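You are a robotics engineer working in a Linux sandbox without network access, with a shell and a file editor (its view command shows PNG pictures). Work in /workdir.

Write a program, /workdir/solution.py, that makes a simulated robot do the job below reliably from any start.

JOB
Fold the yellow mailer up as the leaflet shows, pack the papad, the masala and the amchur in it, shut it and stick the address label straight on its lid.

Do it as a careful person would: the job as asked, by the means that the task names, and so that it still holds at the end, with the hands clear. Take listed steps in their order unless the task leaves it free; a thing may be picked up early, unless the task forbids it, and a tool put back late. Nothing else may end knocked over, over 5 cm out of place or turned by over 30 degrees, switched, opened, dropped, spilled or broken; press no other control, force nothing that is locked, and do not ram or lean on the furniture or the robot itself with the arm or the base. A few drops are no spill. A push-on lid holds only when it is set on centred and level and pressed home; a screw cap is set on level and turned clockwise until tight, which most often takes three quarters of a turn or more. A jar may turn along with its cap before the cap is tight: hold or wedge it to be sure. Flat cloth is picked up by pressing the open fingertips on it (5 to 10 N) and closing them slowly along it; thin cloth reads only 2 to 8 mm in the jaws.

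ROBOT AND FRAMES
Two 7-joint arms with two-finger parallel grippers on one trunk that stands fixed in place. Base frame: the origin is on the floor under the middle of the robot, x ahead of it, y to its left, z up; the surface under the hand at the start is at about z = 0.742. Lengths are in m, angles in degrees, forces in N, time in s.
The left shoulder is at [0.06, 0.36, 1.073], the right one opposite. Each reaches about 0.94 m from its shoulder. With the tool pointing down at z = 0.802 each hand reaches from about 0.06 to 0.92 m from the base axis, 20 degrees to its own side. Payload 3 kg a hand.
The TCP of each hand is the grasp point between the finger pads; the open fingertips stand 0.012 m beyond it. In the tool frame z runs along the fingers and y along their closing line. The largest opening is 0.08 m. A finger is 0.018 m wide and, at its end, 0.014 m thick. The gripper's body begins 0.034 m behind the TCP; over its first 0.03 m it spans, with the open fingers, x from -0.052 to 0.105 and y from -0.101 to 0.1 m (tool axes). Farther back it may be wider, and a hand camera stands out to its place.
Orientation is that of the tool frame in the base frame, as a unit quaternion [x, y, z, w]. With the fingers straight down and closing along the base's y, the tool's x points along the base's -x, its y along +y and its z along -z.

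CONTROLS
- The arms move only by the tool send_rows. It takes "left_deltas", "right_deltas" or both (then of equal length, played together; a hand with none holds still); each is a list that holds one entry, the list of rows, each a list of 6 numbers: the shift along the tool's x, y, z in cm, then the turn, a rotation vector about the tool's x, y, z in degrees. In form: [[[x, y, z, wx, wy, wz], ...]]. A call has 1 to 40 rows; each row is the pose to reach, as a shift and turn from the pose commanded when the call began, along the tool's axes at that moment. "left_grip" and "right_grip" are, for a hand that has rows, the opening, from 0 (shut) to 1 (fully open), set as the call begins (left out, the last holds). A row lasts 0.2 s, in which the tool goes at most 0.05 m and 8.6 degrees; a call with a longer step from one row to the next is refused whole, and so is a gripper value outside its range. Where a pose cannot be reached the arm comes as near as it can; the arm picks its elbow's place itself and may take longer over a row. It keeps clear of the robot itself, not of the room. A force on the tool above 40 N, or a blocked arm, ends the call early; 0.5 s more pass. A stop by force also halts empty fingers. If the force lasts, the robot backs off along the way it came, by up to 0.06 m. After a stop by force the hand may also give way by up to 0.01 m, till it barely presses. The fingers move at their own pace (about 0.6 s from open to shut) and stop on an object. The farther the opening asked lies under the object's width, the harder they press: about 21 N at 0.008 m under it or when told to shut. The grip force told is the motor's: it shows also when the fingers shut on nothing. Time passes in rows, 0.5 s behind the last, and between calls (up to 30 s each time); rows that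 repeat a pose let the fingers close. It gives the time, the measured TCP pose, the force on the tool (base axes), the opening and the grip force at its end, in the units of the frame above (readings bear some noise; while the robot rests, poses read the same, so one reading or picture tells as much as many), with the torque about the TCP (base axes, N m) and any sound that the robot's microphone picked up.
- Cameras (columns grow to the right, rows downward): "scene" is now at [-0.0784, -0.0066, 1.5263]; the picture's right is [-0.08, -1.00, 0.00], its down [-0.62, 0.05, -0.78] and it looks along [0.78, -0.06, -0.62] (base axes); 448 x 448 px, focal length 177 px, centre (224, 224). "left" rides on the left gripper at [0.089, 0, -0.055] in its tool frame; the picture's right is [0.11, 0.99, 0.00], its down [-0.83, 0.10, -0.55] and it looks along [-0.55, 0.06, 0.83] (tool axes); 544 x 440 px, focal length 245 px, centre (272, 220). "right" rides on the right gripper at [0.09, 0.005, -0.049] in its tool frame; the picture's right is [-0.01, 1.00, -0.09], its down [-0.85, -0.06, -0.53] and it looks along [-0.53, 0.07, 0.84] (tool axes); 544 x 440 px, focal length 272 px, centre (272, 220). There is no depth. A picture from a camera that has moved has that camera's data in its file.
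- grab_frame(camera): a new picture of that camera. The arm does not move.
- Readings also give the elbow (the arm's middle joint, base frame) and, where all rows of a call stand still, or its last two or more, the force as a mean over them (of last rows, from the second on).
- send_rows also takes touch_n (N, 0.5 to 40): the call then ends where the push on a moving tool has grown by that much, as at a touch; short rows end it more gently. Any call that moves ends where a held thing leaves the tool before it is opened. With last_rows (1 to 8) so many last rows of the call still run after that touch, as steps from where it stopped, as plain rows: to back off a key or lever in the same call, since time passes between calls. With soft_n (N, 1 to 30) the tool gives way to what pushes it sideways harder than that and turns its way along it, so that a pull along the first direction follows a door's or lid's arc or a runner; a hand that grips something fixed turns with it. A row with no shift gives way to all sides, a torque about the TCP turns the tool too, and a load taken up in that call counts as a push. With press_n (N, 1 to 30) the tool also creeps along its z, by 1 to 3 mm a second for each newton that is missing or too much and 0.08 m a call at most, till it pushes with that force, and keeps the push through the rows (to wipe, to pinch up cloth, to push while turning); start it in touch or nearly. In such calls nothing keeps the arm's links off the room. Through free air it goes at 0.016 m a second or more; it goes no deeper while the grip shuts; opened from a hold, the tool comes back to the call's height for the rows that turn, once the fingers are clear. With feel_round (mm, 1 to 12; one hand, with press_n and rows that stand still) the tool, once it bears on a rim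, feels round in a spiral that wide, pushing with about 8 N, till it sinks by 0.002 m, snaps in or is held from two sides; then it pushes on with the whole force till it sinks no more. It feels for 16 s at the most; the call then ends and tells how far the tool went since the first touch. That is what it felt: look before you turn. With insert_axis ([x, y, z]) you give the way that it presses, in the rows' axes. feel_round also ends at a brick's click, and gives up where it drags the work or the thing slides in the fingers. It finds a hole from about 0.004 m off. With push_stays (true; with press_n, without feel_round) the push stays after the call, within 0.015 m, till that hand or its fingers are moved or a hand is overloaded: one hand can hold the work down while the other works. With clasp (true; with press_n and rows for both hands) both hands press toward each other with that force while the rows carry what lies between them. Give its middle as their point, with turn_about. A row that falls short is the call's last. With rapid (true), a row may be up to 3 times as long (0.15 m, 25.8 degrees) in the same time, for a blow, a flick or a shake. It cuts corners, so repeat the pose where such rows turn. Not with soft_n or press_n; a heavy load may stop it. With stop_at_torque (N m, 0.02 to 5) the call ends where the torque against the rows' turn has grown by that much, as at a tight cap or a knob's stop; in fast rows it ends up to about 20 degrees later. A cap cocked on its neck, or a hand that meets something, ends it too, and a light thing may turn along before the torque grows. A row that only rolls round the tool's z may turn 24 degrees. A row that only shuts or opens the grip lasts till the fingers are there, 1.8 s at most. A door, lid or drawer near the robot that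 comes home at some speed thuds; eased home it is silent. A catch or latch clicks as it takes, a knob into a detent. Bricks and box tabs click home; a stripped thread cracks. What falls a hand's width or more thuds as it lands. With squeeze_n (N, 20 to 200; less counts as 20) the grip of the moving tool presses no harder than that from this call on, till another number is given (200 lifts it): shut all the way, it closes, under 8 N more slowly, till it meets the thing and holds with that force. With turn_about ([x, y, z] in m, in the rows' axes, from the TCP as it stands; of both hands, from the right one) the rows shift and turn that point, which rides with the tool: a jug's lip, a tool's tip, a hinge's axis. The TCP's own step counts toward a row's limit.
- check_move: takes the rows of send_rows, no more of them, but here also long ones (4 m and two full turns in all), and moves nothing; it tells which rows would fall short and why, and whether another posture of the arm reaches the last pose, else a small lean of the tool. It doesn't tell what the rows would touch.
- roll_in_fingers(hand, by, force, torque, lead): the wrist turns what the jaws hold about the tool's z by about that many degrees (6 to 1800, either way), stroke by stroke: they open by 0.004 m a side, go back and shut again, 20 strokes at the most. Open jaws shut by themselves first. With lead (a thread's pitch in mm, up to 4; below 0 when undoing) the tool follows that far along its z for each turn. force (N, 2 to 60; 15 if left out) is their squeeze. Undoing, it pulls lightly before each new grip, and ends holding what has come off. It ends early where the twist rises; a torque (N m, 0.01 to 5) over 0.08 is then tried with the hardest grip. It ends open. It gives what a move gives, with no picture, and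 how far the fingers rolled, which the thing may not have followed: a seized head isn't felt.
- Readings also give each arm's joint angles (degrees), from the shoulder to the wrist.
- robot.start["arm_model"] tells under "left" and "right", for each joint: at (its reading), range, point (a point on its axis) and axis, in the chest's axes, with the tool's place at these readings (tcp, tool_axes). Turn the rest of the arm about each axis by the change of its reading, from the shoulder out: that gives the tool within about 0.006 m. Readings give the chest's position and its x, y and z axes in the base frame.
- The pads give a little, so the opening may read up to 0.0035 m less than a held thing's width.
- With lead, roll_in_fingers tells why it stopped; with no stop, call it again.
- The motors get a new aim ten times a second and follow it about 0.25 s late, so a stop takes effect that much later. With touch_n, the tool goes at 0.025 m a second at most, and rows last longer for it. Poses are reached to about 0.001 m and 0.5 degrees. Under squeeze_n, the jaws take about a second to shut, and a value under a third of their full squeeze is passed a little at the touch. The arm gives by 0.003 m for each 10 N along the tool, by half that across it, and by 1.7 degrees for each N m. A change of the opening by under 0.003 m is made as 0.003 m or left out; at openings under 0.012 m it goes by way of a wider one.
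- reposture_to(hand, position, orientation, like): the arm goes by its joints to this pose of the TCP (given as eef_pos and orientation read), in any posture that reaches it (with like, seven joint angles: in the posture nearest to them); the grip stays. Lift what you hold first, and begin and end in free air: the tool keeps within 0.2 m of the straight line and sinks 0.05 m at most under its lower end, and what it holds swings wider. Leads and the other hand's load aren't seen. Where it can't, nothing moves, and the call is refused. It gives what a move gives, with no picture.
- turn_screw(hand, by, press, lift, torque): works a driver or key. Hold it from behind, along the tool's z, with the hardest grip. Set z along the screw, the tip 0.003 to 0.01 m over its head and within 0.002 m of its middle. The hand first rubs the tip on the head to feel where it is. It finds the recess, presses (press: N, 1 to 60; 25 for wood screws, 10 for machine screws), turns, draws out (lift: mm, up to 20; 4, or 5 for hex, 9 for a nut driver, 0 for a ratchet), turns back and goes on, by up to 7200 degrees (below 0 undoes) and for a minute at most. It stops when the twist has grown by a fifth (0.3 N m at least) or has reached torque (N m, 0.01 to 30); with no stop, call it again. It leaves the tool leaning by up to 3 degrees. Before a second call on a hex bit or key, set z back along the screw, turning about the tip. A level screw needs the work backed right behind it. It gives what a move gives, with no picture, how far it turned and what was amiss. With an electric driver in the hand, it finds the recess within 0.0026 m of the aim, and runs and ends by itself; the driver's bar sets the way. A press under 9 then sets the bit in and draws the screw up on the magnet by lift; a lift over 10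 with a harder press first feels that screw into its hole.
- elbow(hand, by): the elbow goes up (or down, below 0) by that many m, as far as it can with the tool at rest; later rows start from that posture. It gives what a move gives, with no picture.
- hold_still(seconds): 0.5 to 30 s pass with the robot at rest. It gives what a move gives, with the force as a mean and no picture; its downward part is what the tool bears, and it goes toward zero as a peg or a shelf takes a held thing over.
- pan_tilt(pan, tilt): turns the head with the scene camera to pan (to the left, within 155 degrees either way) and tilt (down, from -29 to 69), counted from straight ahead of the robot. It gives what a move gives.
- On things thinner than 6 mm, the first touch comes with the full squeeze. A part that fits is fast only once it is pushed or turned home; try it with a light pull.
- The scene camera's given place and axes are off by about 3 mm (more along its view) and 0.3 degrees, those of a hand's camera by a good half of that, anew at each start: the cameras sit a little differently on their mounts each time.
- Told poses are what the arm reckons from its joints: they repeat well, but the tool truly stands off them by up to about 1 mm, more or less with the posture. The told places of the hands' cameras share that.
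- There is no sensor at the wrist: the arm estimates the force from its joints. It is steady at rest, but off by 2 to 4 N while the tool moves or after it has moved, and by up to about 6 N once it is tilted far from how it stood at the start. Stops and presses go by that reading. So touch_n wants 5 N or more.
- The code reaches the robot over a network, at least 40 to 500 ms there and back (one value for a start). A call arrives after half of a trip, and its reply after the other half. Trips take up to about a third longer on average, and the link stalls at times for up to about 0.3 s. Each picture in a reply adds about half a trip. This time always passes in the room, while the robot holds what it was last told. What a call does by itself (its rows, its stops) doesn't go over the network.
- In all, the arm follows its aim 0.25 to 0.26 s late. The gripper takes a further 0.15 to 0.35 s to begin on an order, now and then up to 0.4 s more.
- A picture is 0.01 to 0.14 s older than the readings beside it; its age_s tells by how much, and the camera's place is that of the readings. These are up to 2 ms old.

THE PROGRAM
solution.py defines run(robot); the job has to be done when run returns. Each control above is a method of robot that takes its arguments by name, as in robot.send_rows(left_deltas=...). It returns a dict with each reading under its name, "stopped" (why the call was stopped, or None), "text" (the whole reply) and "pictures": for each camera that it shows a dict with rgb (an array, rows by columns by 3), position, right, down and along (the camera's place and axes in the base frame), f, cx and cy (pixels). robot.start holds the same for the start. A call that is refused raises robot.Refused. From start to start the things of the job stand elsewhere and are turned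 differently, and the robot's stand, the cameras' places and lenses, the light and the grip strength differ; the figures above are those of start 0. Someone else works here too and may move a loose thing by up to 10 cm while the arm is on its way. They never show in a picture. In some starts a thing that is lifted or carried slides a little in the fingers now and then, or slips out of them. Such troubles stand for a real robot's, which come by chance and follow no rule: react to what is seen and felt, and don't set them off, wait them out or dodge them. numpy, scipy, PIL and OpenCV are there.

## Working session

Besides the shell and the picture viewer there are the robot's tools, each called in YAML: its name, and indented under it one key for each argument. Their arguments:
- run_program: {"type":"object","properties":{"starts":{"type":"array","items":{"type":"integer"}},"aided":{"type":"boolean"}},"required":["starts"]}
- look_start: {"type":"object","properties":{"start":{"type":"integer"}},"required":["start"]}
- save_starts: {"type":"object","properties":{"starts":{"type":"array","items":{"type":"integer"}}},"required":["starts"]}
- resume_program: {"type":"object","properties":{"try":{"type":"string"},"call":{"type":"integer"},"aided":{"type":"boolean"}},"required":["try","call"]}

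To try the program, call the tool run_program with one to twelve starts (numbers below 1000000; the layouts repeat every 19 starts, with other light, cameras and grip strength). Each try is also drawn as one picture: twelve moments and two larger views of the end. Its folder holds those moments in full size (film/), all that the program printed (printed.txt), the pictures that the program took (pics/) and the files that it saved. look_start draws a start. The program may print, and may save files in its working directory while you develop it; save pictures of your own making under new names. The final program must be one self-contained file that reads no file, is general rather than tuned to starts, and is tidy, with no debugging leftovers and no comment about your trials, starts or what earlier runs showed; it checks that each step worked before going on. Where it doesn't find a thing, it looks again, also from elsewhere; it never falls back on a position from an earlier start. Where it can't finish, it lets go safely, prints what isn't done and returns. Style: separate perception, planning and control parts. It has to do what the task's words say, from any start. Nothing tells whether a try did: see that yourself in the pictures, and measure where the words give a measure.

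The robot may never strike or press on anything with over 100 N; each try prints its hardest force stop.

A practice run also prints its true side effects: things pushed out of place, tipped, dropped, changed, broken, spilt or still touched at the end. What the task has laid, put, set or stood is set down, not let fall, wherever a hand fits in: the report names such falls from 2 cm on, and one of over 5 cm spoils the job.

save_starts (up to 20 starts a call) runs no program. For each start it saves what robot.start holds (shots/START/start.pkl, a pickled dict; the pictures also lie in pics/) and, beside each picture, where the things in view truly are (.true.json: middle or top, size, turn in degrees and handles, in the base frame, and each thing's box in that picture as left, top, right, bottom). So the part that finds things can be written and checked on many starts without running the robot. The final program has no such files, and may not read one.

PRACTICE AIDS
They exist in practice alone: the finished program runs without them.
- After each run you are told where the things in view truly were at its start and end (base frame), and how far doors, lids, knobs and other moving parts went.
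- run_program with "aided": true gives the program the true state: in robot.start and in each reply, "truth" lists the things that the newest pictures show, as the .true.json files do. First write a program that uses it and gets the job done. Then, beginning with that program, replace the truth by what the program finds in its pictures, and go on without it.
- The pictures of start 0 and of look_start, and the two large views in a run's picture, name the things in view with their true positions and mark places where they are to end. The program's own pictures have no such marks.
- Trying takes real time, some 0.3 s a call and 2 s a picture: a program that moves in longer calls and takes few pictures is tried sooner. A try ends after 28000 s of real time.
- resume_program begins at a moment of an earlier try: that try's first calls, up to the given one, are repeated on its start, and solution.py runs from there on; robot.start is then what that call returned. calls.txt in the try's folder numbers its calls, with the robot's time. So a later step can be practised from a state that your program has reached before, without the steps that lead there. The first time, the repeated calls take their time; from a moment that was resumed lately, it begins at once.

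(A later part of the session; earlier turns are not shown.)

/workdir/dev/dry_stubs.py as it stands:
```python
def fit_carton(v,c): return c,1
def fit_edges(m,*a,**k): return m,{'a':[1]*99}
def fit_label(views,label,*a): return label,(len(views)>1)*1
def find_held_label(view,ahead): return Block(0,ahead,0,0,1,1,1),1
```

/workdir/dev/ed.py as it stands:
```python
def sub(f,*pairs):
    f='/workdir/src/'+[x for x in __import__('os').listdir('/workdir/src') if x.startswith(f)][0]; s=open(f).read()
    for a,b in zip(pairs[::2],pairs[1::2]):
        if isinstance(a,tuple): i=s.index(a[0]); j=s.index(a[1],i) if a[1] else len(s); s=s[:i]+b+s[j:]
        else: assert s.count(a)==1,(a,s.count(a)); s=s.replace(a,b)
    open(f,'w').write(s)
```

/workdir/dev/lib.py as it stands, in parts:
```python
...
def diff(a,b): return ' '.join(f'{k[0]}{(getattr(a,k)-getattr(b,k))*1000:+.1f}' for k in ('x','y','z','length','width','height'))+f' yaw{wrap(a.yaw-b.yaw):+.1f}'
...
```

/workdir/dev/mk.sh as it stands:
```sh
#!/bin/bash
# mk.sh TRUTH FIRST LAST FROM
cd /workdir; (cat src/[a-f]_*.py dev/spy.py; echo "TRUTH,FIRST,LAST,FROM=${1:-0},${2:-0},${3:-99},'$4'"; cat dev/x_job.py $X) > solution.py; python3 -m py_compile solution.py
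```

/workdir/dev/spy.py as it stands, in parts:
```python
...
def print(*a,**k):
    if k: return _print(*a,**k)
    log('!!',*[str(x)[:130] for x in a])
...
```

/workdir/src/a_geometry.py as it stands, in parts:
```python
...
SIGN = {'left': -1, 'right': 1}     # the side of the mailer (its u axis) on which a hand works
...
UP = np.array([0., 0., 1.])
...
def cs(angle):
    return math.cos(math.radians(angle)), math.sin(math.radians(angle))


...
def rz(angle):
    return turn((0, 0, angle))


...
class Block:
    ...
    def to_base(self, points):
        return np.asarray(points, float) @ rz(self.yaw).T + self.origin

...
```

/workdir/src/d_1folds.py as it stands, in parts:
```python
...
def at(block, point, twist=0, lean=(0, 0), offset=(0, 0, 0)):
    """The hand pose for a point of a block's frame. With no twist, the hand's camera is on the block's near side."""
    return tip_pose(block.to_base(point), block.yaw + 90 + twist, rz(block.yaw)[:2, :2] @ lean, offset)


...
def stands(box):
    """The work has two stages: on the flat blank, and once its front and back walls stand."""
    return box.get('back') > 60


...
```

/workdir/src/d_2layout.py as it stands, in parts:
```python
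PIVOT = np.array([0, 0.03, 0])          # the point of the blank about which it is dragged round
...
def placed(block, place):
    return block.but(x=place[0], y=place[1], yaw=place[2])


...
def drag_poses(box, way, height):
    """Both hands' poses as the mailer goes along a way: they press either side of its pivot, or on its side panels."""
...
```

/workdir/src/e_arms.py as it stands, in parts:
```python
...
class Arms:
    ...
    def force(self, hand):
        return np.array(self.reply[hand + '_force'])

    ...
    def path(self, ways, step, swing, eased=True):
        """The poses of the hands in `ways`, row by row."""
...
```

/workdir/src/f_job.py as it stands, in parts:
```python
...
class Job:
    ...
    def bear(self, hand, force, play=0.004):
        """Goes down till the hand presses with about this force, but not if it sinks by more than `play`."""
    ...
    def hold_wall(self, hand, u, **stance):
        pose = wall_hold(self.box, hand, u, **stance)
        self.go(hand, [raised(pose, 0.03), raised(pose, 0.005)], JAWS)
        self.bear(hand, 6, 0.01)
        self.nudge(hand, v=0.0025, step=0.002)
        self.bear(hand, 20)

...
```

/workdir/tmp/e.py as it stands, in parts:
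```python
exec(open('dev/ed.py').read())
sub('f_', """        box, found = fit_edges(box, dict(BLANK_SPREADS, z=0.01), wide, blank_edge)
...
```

```bash
cd /workdir && sed -n '/== 9/,/== 11/p' runs/092_start101/log.txt | cut -c1-140; python3 dev/calls.py 092_101 211 242 r | cut -c1-150; sed -n '/== 2/,/== 3/p' runs/092_start93/log.txt | cut -c1-140; python3 dev/calls.py 092_93 68 170 lr | grep -E "slide\+(9|11|8|10)" | cut -c1-150 | head -40; sed -n '/def drag_poses/,/^def plan_stations/p' src/d_2layout.py
```

```text
== 9 @193 t=418 fold_ear
[198] ready 1.1,0.6,0.0 q0.72
[211] watch 1.1,0.2,0.1 q0.68 lfe=79/81
== 10 @211 t=459 roll_side
[216] ready 1.0,0.5,-0.0 q0.70
!! While trying to roll the left wall over: found nothing to hold down
[227] watch 1.3,-0.1,0.1 q0.68
[231] ready 1.1,0.6,0.0 q0.69
[240] roll_side 1.8,0.2,0.1 q0.67
  table -1.2
  edge 2.2
[250] STOP ['roll_side+16'] in row 4 (left hand): the held thing left the tool; the commanded p
[263] ## ['push+4', 'lock+16'] heard click
[271] watch 0.6,0.6,-0.1 q0.73 lr=83/90 li=96/90
== 11 @271 t=556 roll_side
L/2 94.6 W/2 50.9 H 59.9
212 reposture+5 r:177.6,-42.4,270.0 F2,2,4 w80.1/0 lbe=79 lfe=79 llw=3 rbe=80 rfe=82
213 ready+5 r:229.7,-39.9,120.2 F-2,4,4 w80.1/0
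217 hold_wall+2 r:100.6,-37.1,59.3 F0,2,6 w80.1/0 b=81 f=81
218 hold_wall+4 r:100.2,-35.5,59.5 F-0,0,3 w80.1/0
219 bear+9 r:100.0,-35.3,54.5 F3,1,9 w80.1/0
220 withdraw+6 r:100.4,-35.4,123.1 F2,2,3 w80.1/0
221 withdraw+6 r:100.2,-35.2,243.5 F0,3,3 w80.1/0
222 withdraw+11 r:177.9,-42.5,270.3 F1,2,3 w80.1/0
223 withdraw+11 r:177.5,-42.5,270.2 F1,1,3 w80.1/0
224 watch+6 r:177.5,-42.4,270.2 F1,1,3 w80.1/0
228 ready+5 r:230.0,-40.4,120.2 F-1,0,3 w80.1/0
232 hold_wall+2 r:100.2,-37.8,58.9 F-1,0,3 w80.1/0
233 bear+9 r:100.5,-37.6,57.0 F0,2,3 w80.1/0
234 bear+9 r:100.4,-37.7,54.2 F-1,1,3 w80.1/0
235 bear+9 r:100.4,-37.9,53.0 F2,1,10 w80.1/0
236 hold_wall+4 r:100.0,-35.2,53.4 F3,2,11 w80.1/0 f=82
237 bear+9 r:99.8,-35.3,52.9 F5,-1,22 w80.1/0
241 feel_table+2 r:100.5,-36.0,53.0 F5,-2,22 w80.1/0
242 feel_edge+4 r:100.4,-35.9,53.0 F6,-2,22 w80.1/0
== 2 @68 t=130 drag
[72] watch -0.8,0.1,-0.0 q0.93
[78] STOP ['slide+11', 'drag+9'] in row 18 (right hand): the force on the tool passed its limit at 4
[84] watch -1.0,0.5,0.0 q0.92
[88] STOP ['slide+11', 'drag+9'] in row 5 (right hand): the force on the tool passed its limit at 45
[94] watch -0.7,-0.0,0.0 q0.92
[98] STOP ['slide+11', 'drag+9'] in row 5 (right hand): the force on the tool passed its limit at 51
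[104] watch -1.1,0.4,-0.3 q0.92
[108] STOP ['slide+11', 'drag+9'] in row 4 (right hand): the force on the tool passed its limit at 40
[114] watch -1.0,-0.2,-0.3 q0.92
[118] STOP ['slide+11', 'drag+9'] in row 3 (right hand): the force on the tool passed its limit at 40
[124] watch -1.0,0.6,-0.2 q0.92
[129] STOP ['slide+11', 'drag+9'] in row 4 (right hand): the force on the tool passed its limit at 40
[135] watch -0.4,0.3,-0.4 q0.92
[140] STOP ['slide+11', 'drag+9'] in row 8 (right hand): the force on the tool passed its limit at 40
!! While trying to slide the mailer into reach: the mailer does not slide into place
[150] watch -0.6,-0.1,-0.4 q0.91
[155] STOP ['slide+11', 'drag+9'] in row 6 (right hand): the force on the tool passed its limit at 45
[161] watch -0.6,0.2,0.1 q0.91
[171] watch -1.1,0.2,-0.5 q0.91
== 3 @171 t=294 fold_front
75 slide+8 l:-99.9,38.7,129.6 F0,-1,1 w8.4/0 r:99.7,21.6,130.7 F-0,0,1 w8.7/0
76 slide+8 l:-99.4,38.3,8.0 F2,-1,0 w8.4/0 r:99.7,21.6,8.5 F-2,1,0 w8.7/0
77 slide+8 l:-99.6,38.8,4.1 F1,-1,5 w8.4/0 r:99.3,21.3,4.2 F-2,-1,11 w8.7/0
78 slide+11 l:-263.0,53.0,4.1 F-2,-2,5 w8.4/0 r:-65.0,34.7,4.5 F-1,0,0 w8.7/0 M-147,12 t0 STOP
85 slide+8 l:-98.9,36.4,130.3 F1,-0,0 w8.1/0 r:101.5,23.6,129.6 F-2,0,0 w8.7/0
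86 slide+8 l:-99.8,36.8,7.8 F1,0,-0 w8.1/0 r:100.3,23.4,8.0 F-1,0,1 w8.7/0
87 slide+8 l:-99.2,37.1,3.9 F0,-1,6 w8.1/0 r:100.8,23.1,4.2 F-1,-1,10 w8.7/0
88 slide+11 l:-117.1,43.4,4.0 F1,1,-1 w8.1/0 r:82.4,31.9,4.2 F-1,1,1 w8.7/0 M-16,4 t0 STOP
95 slide+8 l:-99.6,36.7,130.5 F1,1,1 w7.7/0 r:100.4,23.5,129.5 F-0,1,0 w7.4/0
96 slide+8 l:-99.5,37.2,8.0 F0,0,0 w7.7/0 r:99.9,22.9,7.5 F-1,1,1 w7.4/0
97 slide+8 l:-99.9,37.5,4.0 F0,0,5 w7.7/0 r:99.8,22.8,4.2 F-2,-3,12 w7.4/0
98 slide+11 l:-111.4,41.2,4.0 F-1,-0,1 w7.7/0 r:86.8,28.7,4.2 F-0,0,-1 w7.4/0 M-12,3 t0 STOP
105 slide+8 l:-98.8,36.3,130.2 F0,-0,-0 w7.7/0 r:100.9,24.0,130.3 F-0,-0,1 w8.1/0
106 slide+8 l:-99.8,36.3,7.5 F1,-0,-0 w7.7/0 r:100.4,23.8,7.2 F-2,1,1 w8.1/0
107 slide+8 l:-99.4,36.9,3.9 F-1,-1,7 w8.1/1 r:100.5,23.5,4.1 F-1,-1,11 w8.1/0
108 slide+11 l:-114.9,41.6,4.0 F0,1,2 w8.1/0 r:84.3,31.2,4.2 F-1,1,0 w8.1/0 M-17,5 t0 STOP
115 slide+8 l:-99.4,35.9,130.3 F0,1,1 w7.4/0 r:100.3,23.8,130.2 F-1,-1,0 w7.7/0
116 slide+8 l:-99.2,36.0,7.9 F1,0,-0 w7.4/0 r:100.1,23.9,8.4 F-0,0,2 w7.7/0
117 slide+8 l:-99.5,36.2,3.9 F0,-0,5 w7.4/0 r:100.1,23.7,4.1 F-0,-1,11 w7.7/0
118 slide+11 l:-108.7,39.0,4.3 F1,0,1 w7.4/0 r:91.0,29.1,4.5 F-1,0,-0 w7.7/0 M-12,4 t0 STOP
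126 slide+8 l:-100.3,36.4,129.7 F1,0,0 w8.1/0 r:99.7,23.2,130.2 F-0,-1,-0 w8.4/0
127 slide+8 l:-99.6,36.4,8.0 F0,0,0 w8.1/0 r:100.1,23.7,7.9 F-1,0,0 w8.4/0
128 slide+8 l:-99.7,36.9,3.9 F-2,-1,8 w8.1/0 r:100.1,24.0,4.1 F-1,-2,9 w8.4/0
129 slide+11 l:-104.1,38.6,4.2 F-0,-0,2 w8.1/0 r:94.1,27.1,4.5 F-1,-1,0 w8.4/0 M-10,2 t0 STOP
137 slide+8 l:-100.0,35.3,129.7 F1,1,-0 w7.7/0 r:100.4,24.2,129.7 F-1,-0,1 w7.4/0
138 slide+8 l:-99.9,35.5,7.7 F-0,1,0 w7.7/0 r:100.2,24.0,7.5 F-2,1,0 w7.4/0
139 slide+8 l:-99.9,35.2,4.0 F-1,0,6 w8.1/0 r:100.3,24.0,4.1 F0,-2,10 w7.4/0
140 slide+11 l:-131.4,47.0,4.2 F1,0,0 w7.7/0 r:66.9,41.7,4.4 F-1,-0,0 w7.4/0 M-30,11 t0 STOP
152 slide+8 l:-99.6,35.1,129.6 F1,-1,-1 w7.7/0 r:100.6,24.4,130.0 F-0,1,0 w7.4/0
153 slide+8 l:-100.0,36.2,8.2 F-0,-1,1 w7.7/0 r:99.7,23.8,7.7 F-1,-0,0 w7.4/0
154 slide+8 l:-100.2,35.7,4.0 F-1,-1,6 w7.7/0 r:99.9,24.2,4.1 F0,-2,9 w7.4/0
155 slide+11 l:-115.5,39.2,4.1 F0,0,-1 w7.7/0 r:82.9,35.8,4.4 F-0,1,-0 w7.4/0 M-17,6 t0 STOP
162 slide+8 l:-99.9,35.9,130.2 F0,-0,1 w7.7/0 r:100.2,24.4,129.6 F-1,0,0 w7.1/0
163 slide+8 l:-100.0,36.8,8.4 F0,0,0 w7.7/0 r:100.4,24.0,8.3 F-1,1,1 w7.1/0
164 slide+8 l:-100.2,36.7,3.8 F-1,1,5 w7.7/0 r:100.6,24.3,4.1 F1,0,9 w7.1/0
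165 slide+11 l:-120.3,42.9,4.1 F2,-0,8 w7.7/1 r:79.8,41.3,4.1 F4,-3,9 w7.1/0 M-17,9 t0
def drag_poses(box, way, height):
    """Both hands' poses as the mailer goes along a way: they press either side of its pivot, or on its side panels."""
    twist = -90 - (box.yaw + way[-1, 2]) / 2
    middle, span, twist = (0, box.length / 2 + box.height + 0.03, 0) if stands(box) else (PIVOT, 0.1, twist)
    across = np.array([*cs(twist), 0])
    return {hand: [at(placed(box, place), middle + s * span * across + UP * height, twist + s * 90, s * 10 * across[:2])
                   for place in way] for hand, s in SIGN.items()}


def grip_pose(carton, hand):
    """The jaws across a carton's width, the wrist near the middle of its roll."""
    easy = bearing(hand, carton.origin) + 20 * SIGN[hand]
    yaw = easy + wrap(carton.yaw - easy, 180)
    along = np.array([*cs(yaw), 0])
    return tip_pose(carton.origin - GRIP_BACK * along + UP * GRIP_HEIGHT, yaw, -GRIP_LEAN * along[:2])


def finger_room(carton, opening, others):
    """The room that the fingertips, open either side of a carton, leave to other things."""
    spots = [(u, side * (opening / 2 + FINGER), 0) for u in np.linspace(-0.018, 0.018, 7) for side in (-1, 1)]
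    return min([other.gap(carton.to_base(spots)).min() for other in others if other is not carton], default=1)


def grip_opening(carton, others):
    openings = carton.width + np.array([0.022, 0.016, 0.011, 0.007])
    return next((opening for opening in openings if finger_room(carton, opening, others) > 0.003), openings[-1])


def hand_gap(pose, opening, room, others):
    balls = hand_balls(pose, opening)
    return min([room_gap(room, balls)] + [ball_gap(other, balls) for other in others])


def grip_cost(carton, hand, room, others):
    pose = grip_pose(carton, hand)
    gap = hand_gap(pose, carton.width + 0.024, room, others)
    return (strain(hand, wrist_of(pose)) / 0.02) ** 2 + (shortfall(gap, 0.005) / 0.005) ** 2


def plan_clearing(carton, hand, room, others, tall):
    """Where the hand has no room to grip a carton: the pose for pressing on its top, and the shift that frees it."""
    def lack(shift, wanted):
        place = carton.but(x=carton.x + shift[0], y=carton.y + shift[1])
        fingers = finger_room(place, place.width + 0.008, others)
        return grip_cost(place, hand, room, tall) + (shortfall(fingers, wanted) / 0.002) ** 2

    def cost(shift):
        outline = np.linspace(carton.corners(), np.roll(carton.corners(), 1, 0), 6).reshape(-1, 3)
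        swept = np.linspace(outline, outline + shift, 8)
        gaps = np.min([block.gap(swept) for block in (*others, *tall, room.feeder, room.leaflet)], (0, 2))
        nearer = shortfall(gaps.min(), min(gaps[0], 0.006)) + shortfall(-room.table.gap(swept[-1]).max(), 0.01)
        return lack(shift, 0.02) + (nearer / 0.001) ** 2 + np.linalg.norm(shift) / 0.04

    shift = min(lift(plane_grid((-0.105, -0.105), (0.11, 0.11), 0.015).reshape(-1, 2), 0), key=cost)
    if lack(0 * shift, 0.006) < cost(shift) + 3:
        return None
    poses = [tip_pose(carton.origin + carton.height * UP, bearing(hand, carton.origin) + twist) for twist in (0, -35, 35, -70, 70)]
    return max(poses, key=lambda pose: min(hand_gap(pose, 0, room, tall), 0.02)), shift


def packing_hand(box, carton):
    return 'right' if box.to_local(carton.origin)[0] > 0 else 'left'


def standing_lid(box):
    """The room that the lid and its wings take up while the box stands open."""
    return Block(*box.to_base((0, box.width / 2 + 0.01, 0)), box.yaw, box.length + 2 * box.height - 0.03, 0.04, 0.23)


def plan_parking(carton, box, room, others, taken):
    """Where to put a carton, clear of the balls `taken`, till it is packed: (cost, hand, place)."""
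    spots = room.table.to_base(lift(plane_grid((-0.48, -0.28), (0.48, 0.28), 0.015), 0)).reshape(-1, 3)
    spots = spots[room.table.gap(spots) < -0.04]
    spots = spots[clearance(spots + UP * 0.01, taken) > 0.035]
    places = np.vstack([lift(spots[:, :2], room.table.yaw + twist) for twist in (-45, 0, 45, 90)])
    outline = np.vstack([SQUARE, SQUARE * (0, 1)]) * (carton.length, carton.width)
    points = set_out(places, lift(outline, carton.z + 0.01))
    free = np.min([clearance(points, taken), 0.01 - room.table.gap(points)]
                  + [other.gap(points) - 0.01 for other in others], (0, 2))
    costs = (shortfall(free, 0.03) / 0.008) ** 2 + np.linalg.norm(places[:, :2] - carton.origin[:2], axis=1) / 0.3
    best = math.inf, None, None
    for hand in HANDS:
        reach = (strain(hand, wrist_of(grip_pose(carton, hand))) / 0.02) ** 2
        bounds = costs + reach + (shortfall(0.03, strain(hand, places)) / 0.02) ** 2
        for index in np.argsort(bounds)[:150]:
            if bounds[index] >= best[0]:
                break
            place = placed(carton, places[index])
            cost = (costs[index] + reach + grip_cost(place, hand, room, others)
                    + grip_cost(place, packing_hand(box, place), room, [standing_lid(box)]))
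            if cost < best[0]:
                best = cost, hand, place
    return best


def plan_layout(box, room, cartons):
    """The two stations, and the cartons to be put out of the way first: (cost, stations, [(name, hand, place)])."""
    standing = box.but(front=82, back=82)
    pairs, costs = plan_stations((box, standing), room, cartons)
    plans = []
    while len(pairs) and len(plans) < 4 and not any(plan[0] < costs[0] + 3 for plan in plans):
        stations, cost, moves, lying, taken = pairs[0], costs[0], [], dict(cartons), []
        for stage, station in zip((box, placed(standing, stations[0])), stations):
            swept = set_out(plan_drag(stage, station, room, cartons), blank_balls(stage, True) - (0, 0, 0, 0.008)).reshape(-1, 4)
            taken += [swept[np.unique(np.round(swept / 0.012), axis=0, return_index=True)[1]], set_out(station, work_balls(stage))]
        taken, last = np.vstack(taken), placed(standing, stations[1])
        taken = taken[taken[:, 2] - taken[:, 3] < box.z + 0.05]
        for name, carton in sorted(cartons.items(), key=lambda item: -finger_room(item[1], 0.06, cartons.values())):
            if ball_gap(carton, taken) < 0.02 or grip_cost(carton, packing_hand(last, carton), room, [standing_lid(last)]) > 4:
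                extra, hand, lying[name] = plan_parking(carton, last, room, [lying[key] for key in lying if key != name], taken)
                cost += extra
                if hand is None:
                    break
                moves.append((name, hand, lying[name]))
        plans.append((cost, stations, moves))
        distinct = np.linalg.norm((pairs[:, 0] - stations[0]) * PLACE_SCALE, axis=1) > 0.05
        pairs, costs = pairs[distinct], costs[distinct]
    return min(plans, key=lambda plan: plan[0])
```

```bash
cd /workdir && cat > tmp/dr5.py <<'E'
import glob,json,numpy as np,os,re,sys
from scipy.spatial.transform import Rotation
rows=[]
for d in sorted(sum((glob.glob(f'runs/{p}_*') for p in sys.argv[1:]),[])):
    if not os.path.exists(d+'/raw.jsonl'): continue
    R=[]
    for l in open(d+'/raw.jsonl'):
        try: R.append(json.loads(l))
        except: pass
    for i,r in enumerate(R):
        if r['where'][:1]==['slide+11'] and R[i-1]['where'][0]=='slide+8':
            p=R[i-1]; q=R[i-2]
            for h in('left','right'):
                A=Rotation.from_quat(p[h+'_orientation']).as_matrix(); m=np.subtract(r[h+'_eef_pos'],p[h+'_eef_pos']); L=np.linalg.norm(m)
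                st=bool(r['stopped']) and h in r['stopped'] and 'force' in r['stopped']
                rows.append((d[5:].replace('start',''),r['n'],h[0],st,p[h+'_force'][2]-q[h+'_force'][2],(q[h+'_eef_pos'][2]-p[h+'_eef_pos'][2])*1000,L*1000,(m/L@A).round(1).tolist(),(m/L).round(1)[:2].tolist(),np.round(p[h+'_eef_pos'][:2],2).tolist(),np.round(p[h+'_joint angles']).astype(int).tolist()))
print(len(rows),sum(r[3] for r in rows))
for r in rows:
    if r[3]: print(*r[:3],f'F{r[4]:.0f} dz{r[5]:.1f} L{r[6]:.0f}',*r[7:])
F=np.array([r[4] for r in rows]); S=np.array([r[3] for r in rows]); print([(a,int(((F>=a)&(F<a+2)).sum()),int(S[(F>=a)&(F<a+2)].sum())) for a in range(0,16,2)])
print('no stop, F>9:')
for r in [r for r in rows if not r[3] and r[4]>9.5][:14]: print(*r[:3],f'F{r[4]:.0f} dz{r[5]:.1f} L{r[6]:.0f}',*r[7:])
E
python3 tmp/dr5.py '07[5-8]' '08?' '09?'
```

```text
320 17
078_36 78 r F10 dz3.7 L168 [-1.0, 0.0, 0.2] [-0.0, 1.0] [0.45, -0.4] [-69, 34, 46, 149, -56, 18, -62]
082_74 78 r F10 dz3.8 L67 [-1.0, -0.0, 0.2] [0.0, 1.0] [0.45, -0.4] [-69, 34, 46, 149, -56, 18, -62]
082_74 88 r F10 dz3.6 L129 [-1.0, -0.0, 0.2] [0.0, 1.0] [0.45, -0.33] [-55, 32, 42, 150, -54, 14, -54]
082_74 98 r F8 dz3.4 L98 [-0.9, -0.4, 0.2] [0.4, 0.9] [0.46, -0.21] [-31, 31, 36, 147, -50, 10, -39]
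088_1011 78 r F4 dz3.5 L31 [-1.0, -0.1, 0.2] [0.2, 1.0] [0.47, -0.13] [-26, 41, 40, 137, -63, 17, -16]
088_1043 78 r F6 dz4.2 L154 [-1.0, -0.1, 0.2] [0.1, 1.0] [0.45, -0.4] [-69, 34, 46, 149, -56, 18, -62]
088_1043 88 r F6 dz4.9 L47 [-1.0, -0.0, 0.2] [0.0, 1.0] [0.47, -0.25] [-43, 34, 41, 146, -57, 14, -39]
088_1081 78 r F6 dz4.2 L111 [-1.0, -0.0, 0.2] [0.2, 1.0] [0.44, -0.4] [-67, 32, 43, 152, -58, 14, -53]
091_82 51 l F9 dz3.2 L22 [-1.0, 0.1, 0.2] [0.2, -1.0] [0.48, 0.12] [-22, 41, 38, 135, -63, 17, -15]
092_93 78 r F11 dz4.3 L165 [-1.0, 0.0, 0.2] [-0.0, 1.0] [0.45, -0.4] [-69, 34, 46, 149, -56, 18, -62]
092_93 88 r F9 dz3.8 L20 [-0.9, -0.4, 0.2] [0.4, 0.9] [0.45, -0.25] [-42, 32, 40, 149, -58, 12, -37]
092_93 98 r F11 dz3.3 L14 [-0.9, -0.3, 0.2] [0.4, 0.9] [0.45, -0.24] [-35, 31, 37, 149, -51, 10, -41]
092_93 108 r F10 dz3.1 L18 [-0.9, -0.4, 0.2] [0.4, 0.9] [0.45, -0.23] [-29, 29, 33, 149, -45, 8, -43]
092_93 118 r F10 dz4.3 L11 [-0.9, -0.5, 0.1] [0.5, 0.9] [0.46, -0.21] [-23, 28, 30, 149, -38, 6, -46]
092_93 129 r F8 dz3.8 L7 [-0.9, -0.4, 0.1] [0.4, 0.9] [0.46, -0.2] [-26, 31, 34, 146, -47, 9, -39]
092_93 140 r F10 dz3.4 L38 [-0.9, -0.4, 0.1] [0.4, 0.9] [0.46, -0.19] [-21, 29, 31, 147, -39, 8, -43]
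092_93 155 r F9 dz3.6 L21 [-0.8, -0.5, 0.1] [0.5, 0.8] [0.47, -0.16] [-31, 38, 42, 140, -61, 17, -24]
[(0, 2, 0), (2, 43, 1), (4, 109, 2), (6, 120, 1), (8, 37, 11), (10, 7, 2), (12, 1, 0), (14, 0, 0)]
no stop, F>9:
077_36 80 r F10 dz4.3 L255 [-1.0, -0.2, 0.2] [0.3, 0.9] [0.44, -0.4] [-67, 31, 42, 152, -57, 13, -54]
077_4 203 l F10 dz3.1 L126 [-0.0, 1.0, 0.0] [0.9, 0.3] [0.38, 0.24] [-23, 28, 22, 151, -98, 0, 25]
078_4 176 l F11 dz3.6 L136 [0.0, 1.0, -0.0] [0.9, 0.4] [0.39, 0.23] [-28, 29, 27, 151, -97, 3, 23]
088_1011 177 l F13 dz4.1 L135 [-0.0, 1.0, 0.0] [0.9, 0.3] [0.38, 0.24] [11, 25, -9, 156, -71, -14, 4]
088_1081 89 r F11 dz3.4 L124 [-0.9, -0.4, 0.2] [0.5, 0.9] [0.45, -0.3] [-46, 30, 38, 151, -54, 10, -45]
091_80 165 l F11 dz3.9 L137 [0.0, 1.0, -0.0] [0.9, 0.4] [0.39, 0.23] [-30, 30, 29, 151, -96, 4, 22]
091_82 61 l F10 dz2.7 L55 [-1.0, 0.2, 0.2] [0.3, -1.0] [0.48, 0.1] [-17, 41, 36, 134, -57, 15, -19]
092_100 78 r F10 dz3.4 L208 [-0.9, -0.4, 0.2] [0.6, 0.8] [0.46, -0.25] [-41, 34, 38, 146, -71, 11, -8]
092_99 169 l F10 dz3.6 L137 [0.1, 1.0, -0.0] [0.9, 0.4] [0.39, 0.23] [-32, 30, 31, 151, -96, 5, 21]
```

```bash
cd /workdir && grep -n "drag_poses\|PIVOT" src/*.py | cut -c1-160; sed -n '/^def tip_pose/,/^def /p;/^def blank_balls/,/^def /p' src/*.py | head -50; python3 - <<'E'
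exec(open('dev/ed.py').read())
sub('f_', "        self.bear(hand, 6, 0.01)\n", "        self.bear(hand, 6 + max(self.arms.force(hand)[2], 0), 0.01)      # the reading may be off in free air\n")
sub('d_2', '''    """Both hands' poses as the mailer goes along a way: they press either side of its pivot, or on its side panels."""
''','''    """Both hands' poses as the mailer goes along a way: they press either side of its pivot, or on its side panels.

    They lean apart; but a hand that follows the other stands upright, as fingertips that point ahead judder.
    """
''','''    return {hand: [at(placed(box, place), middle + s * span * across + UP * height, twist + s * 90, s * 10 * across[:2])
                   for place in way] for hand, s in SIGN.items()}
''','''    travel = sum(np.diff([placed(box, place).to_base(middle) for place in pair], axis=0)[0] @ rz(pair[0][2]) @ across
                 for pair in zip(way, way[1:]))
    return {hand: [at(placed(box, place), middle + s * span * across + UP * height, twist + s * 90,
                      s * (10 if s * travel > -0.015 else -2) * across[:2]) for place in way] for hand, s in SIGN.items()}
''')
E
(OMP_NUM_THREADS=1 timeout 560 python3 dev/dry2.py 0 1 2 3 4 5 6 7 8 > tmp/d1.txt 2>&1 &  OMP_NUM_THREADS=1 timeout 560 python3 dev/dry2.py 9 10 11 12 13 14 15 16 17 18 > tmp/d2.txt 2>&1; wait); cat tmp/d1.txt tmp/d2.txt | cut -c1-250
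```

```text
src/d_2layout.py:3:PIVOT = np.array([0, 0.03, 0])          # the point of the blank about which it is dragged round
src/d_2layout.py:68:    points = points[np.argsort(-np.linalg.norm((points - PIVOT)[:, :2], axis=1))]
src/d_2layout.py:72:    return lift(points[np.linalg.norm((points - PIVOT)[:, :2], axis=1) > 0.135], 0)
src/d_2layout.py:112:    start, goal = box.to_base(PIVOT)[:2], set_out(station, PIVOT[None])[0, :2]
src/d_2layout.py:120:    outline = blank_balls(box, False) - np.r_[PIVOT, 0]
src/d_2layout.py:133:    return np.c_[set_out(way, -PIVOT[None])[:, 0, :2], way[:, 2]]
src/d_2layout.py:136:def drag_poses(box, way, height):
src/d_2layout.py:139:    middle, span, twist = (0, box.length / 2 + box.height + 0.03, 0) if stands(box) else (PIVOT, 0.1, twist)
src/f_job.py:314:            x, y, yaw = way[self.slide(partial(drag_poses, box, way))]
def tip_pose(point, yaw, lean=(0, 0), offset=(0, 0, 0)):
    """The pose that brings the middle of the fingers' end, plus an offset in tool axes, to a point."""
    pose = np.array([0, 0, 0, yaw, *lean], float)
    pose[:3] = point - tool_axes(pose) @ (np.add(offset, (0, 0, TIP)))
    return pose


def tip_of(pose):
def blank_balls(box, filled):
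    """The mailer about the origin, as points on its outline and, if filled, all over it."""
    outlines = [outline for outline, _ in placed(box, (0, 0, 0)).slabs().values()]
    points = np.vstack([np.linspace(outline, np.roll(outline, 1, 0), 4, endpoint=False).reshape(-1, 3) for outline in outlines])
    points = points[np.argsort(-np.linalg.norm((points - PIVOT)[:, :2], axis=1))]
    points = points[np.unique(np.round(points / 0.025), axis=0, return_index=True)[1]]
    if filled:
        return lift(np.vstack([points] + [outline.mean(0) for outline in outlines]), 0)
    return lift(points[np.linalg.norm((points - PIVOT)[:, :2], axis=1) > 0.135], 0)


def work_balls(box):
0 [0.59, -0.1, -65.0] 
1 [0.51, -0.03, -85.0] 
2 [0.54, -0.05, -75.0] pack: l j3 0@10, l REACH -28@5
3 [0.51, 0.05, -85.0] ear: l j6 0@4, l REACH -12@4
Traceback (most recent call last):
  File "/workdir/dev/dry2.py", line 81, in <module>
    for a in job.steps(): job.attempt(*a)
                          ~~~~~~~~~~~^^^^
  File "/workdir/dev/dry2.py", line 60, in attempt
    step()
    ~~~~^^
  File "/workdir/src/f_job.py", line 314, in drag
    x, y, yaw = way[self.slide(partial(drag_poses, box, way))]
                    ~~~~~~~~~~^^^^^^^^^^^^^^^^^^^^^^^^^^^^^^^
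  File "/workdir/src/f_job.py", line 294, in slide
    for hand, way in ways_at(0.13).items():
                     ~~~~~~~^^^^^^
  File "/workdir/src/d_2layout.py", line 144, in drag_poses
    travel = sum(np.diff([placed(box, place).to_base(middle) for place in pair], axis=0)[0] @ rz(pair[0][2]) @ across
  File "/workdir/src/d_2layout.py", line 144, in <genexpr>
    travel = sum(np.diff([placed(box, place).to_base(middle) for place in pair], axis=0)[0] @ rz(pair[0][2]) @ across
                          ~~~~~~~~~~~~~~~~~~~~~~~~~~^^^^^^^^
  File "/workdir/src/a_geometry.py", line 184, in to_base
    return np.asarray(points, float) @ rz(self.yaw).T + self.origin
           ~~~~~~~~~~~~~~~~~~~~~~~~~~^~~~~~~~~~~~~~~~
ValueError: matmul: Input operand 0 does not have enough dimensions (has 0, gufunc core with signature (n?,k),(k,m?)->(n?,m?) requires 1)
raised papad 0.12
9 [0.52, -0.1, -75.0] 
10 [0.49, -0.06, -75.0] ear: l j6 1@4
11 [0.58, -0.06, -75.0] 
12 [0.47, -0.03, -85.0] ear: l j6 2@4
Traceback (most recent call last):
  File "/workdir/dev/dry2.py", line 81, in <module>
    for a in job.steps(): job.attempt(*a)
                          ~~~~~~~~~~~^^^^
  File "/workdir/dev/dry2.py", line 60, in attempt
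    step()
    ~~~~^^
  File "/workdir/src/f_job.py", line 314, in drag
    x, y, yaw = way[self.slide(partial(drag_poses, box, way))]
                    ~~~~~~~~~~^^^^^^^^^^^^^^^^^^^^^^^^^^^^^^^
  File "/workdir/src/f_job.py", line 294, in slide
    for hand, way in ways_at(0.13).items():
                     ~~~~~~~^^^^^^
  File "/workdir/src/d_2layout.py", line 144, in drag_poses
    travel = sum(np.diff([placed(box, place).to_base(middle) for place in pair], axis=0)[0] @ rz(pair[0][2]) @ across
  File "/workdir/src/d_2layout.py", line 144, in <genexpr>
    travel = sum(np.diff([placed(box, place).to_base(middle) for place in pair], axis=0)[0] @ rz(pair[0][2]) @ across
                          ~~~~~~~~~~~~~~~~~~~~~~~~~~^^^^^^^^
  File "/workdir/src/a_geometry.py", line 184, in to_base
    return np.asarray(points, float) @ rz(self.yaw).T + self.origin
           ~~~~~~~~~~~~~~~~~~~~~~~~~~^~~~~~~~~~~~~~~~
ValueError: matmul: Input operand 0 does not have enough dimensions (has 0, gufunc core with signature (n?,k),(k,m?)->(n?,m?) requires 1)
```

```bash
cd /workdir && python3 - <<'E'
s=open('src/d_2layout.py').read()
a,b=s.index('def drag_poses'),s.index('def grip_pose')
s=s[:a]+'''def drag_poses(box, way, height):
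    """Both hands' poses as the mailer goes along a way: they press either side of its pivot, or on its side panels."""
    if stands(box):
        middle, span, twist, rightward = 0, box.length / 2 + box.height + 0.03, 0, 0
    else:
        middle, span, twist = PIVOT, 0.1, -90 - (box.yaw + way[-1, 2]) / 2
        rightward = (box.to_base(PIVOT) - placed(box, way[-1]).to_base(PIVOT))[1]
    across, ways = np.array([*cs(twist), 0]), {}
    for hand, s in SIGN.items():
        lean = 10 if s * rightward > -0.015 else -2         # fingertips that point the way they are pushed judder
        ways[hand] = [at(placed(box, place), middle + s * span * across + UP * height, twist + s * 90, s * lean * across[:2])
                      for place in way]
    return ways


'''+s[b:]
open('src/d_2layout.py','w').write(s)
E
(OMP_NUM_THREADS=1 timeout 570 python3 dev/dry2.py 4 5 6 7 8 0 > tmp/d1.txt 2>&1 &  OMP_NUM_THREADS=1 timeout 570 python3 dev/dry2.py 13 14 15 16 17 18 > tmp/d2.txt 2>&1; wait); cat tmp/d1.txt tmp/d2.txt | cut -c1-250; dev/mk.sh 0 0 3
```

```text
4 [0.57, 0.1, -70.0] front: l j4 3@1 | back: l j4 3@2 | ear: l j6 0@4
5 [0.53, -0.0, -70.0] 
6 [0.46, -0.06, -80.0] front: r j4 3@2 | ear: l j6 1@4 | pack: l j7 0@6, l REACH -127@5
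clear papad False [-0.03   0.015  0.   ]
7 [0.52, -0.03, -70.0] ear: arm 12@11
8 [0.5, 0.12, -90.0] ear: l j5 0@4
0 [0.59, -0.1, -65.0] 
13 [0.69, 0.12, -80.0] drag: r j2 0@9 | front: r j2 1@15 | back: r j2 0@17 | lay_label: arm 9@17
14 [0.52, -0.04, -80.0] 
15 [0.45, -0.07, -70.0] front: r j4 1@2 | ear: l REACH -348@4, l j7 0@4 | pack: l j7 1@6 | wing: l j7 0@4 | flap: l j7 1@1, l REACH -24@1
16 [0.58, 0.07, -80.0] ear: arm 12@11
raised papad 0.12
17 [0.49, -0.06, -70.0] ear: l j6 2@4 | pack: r room 4@5 | take_label: r j4 2@16, r room 5@18
18 [0.55, -0.02, -75.0] pack: r j3 0@10
```

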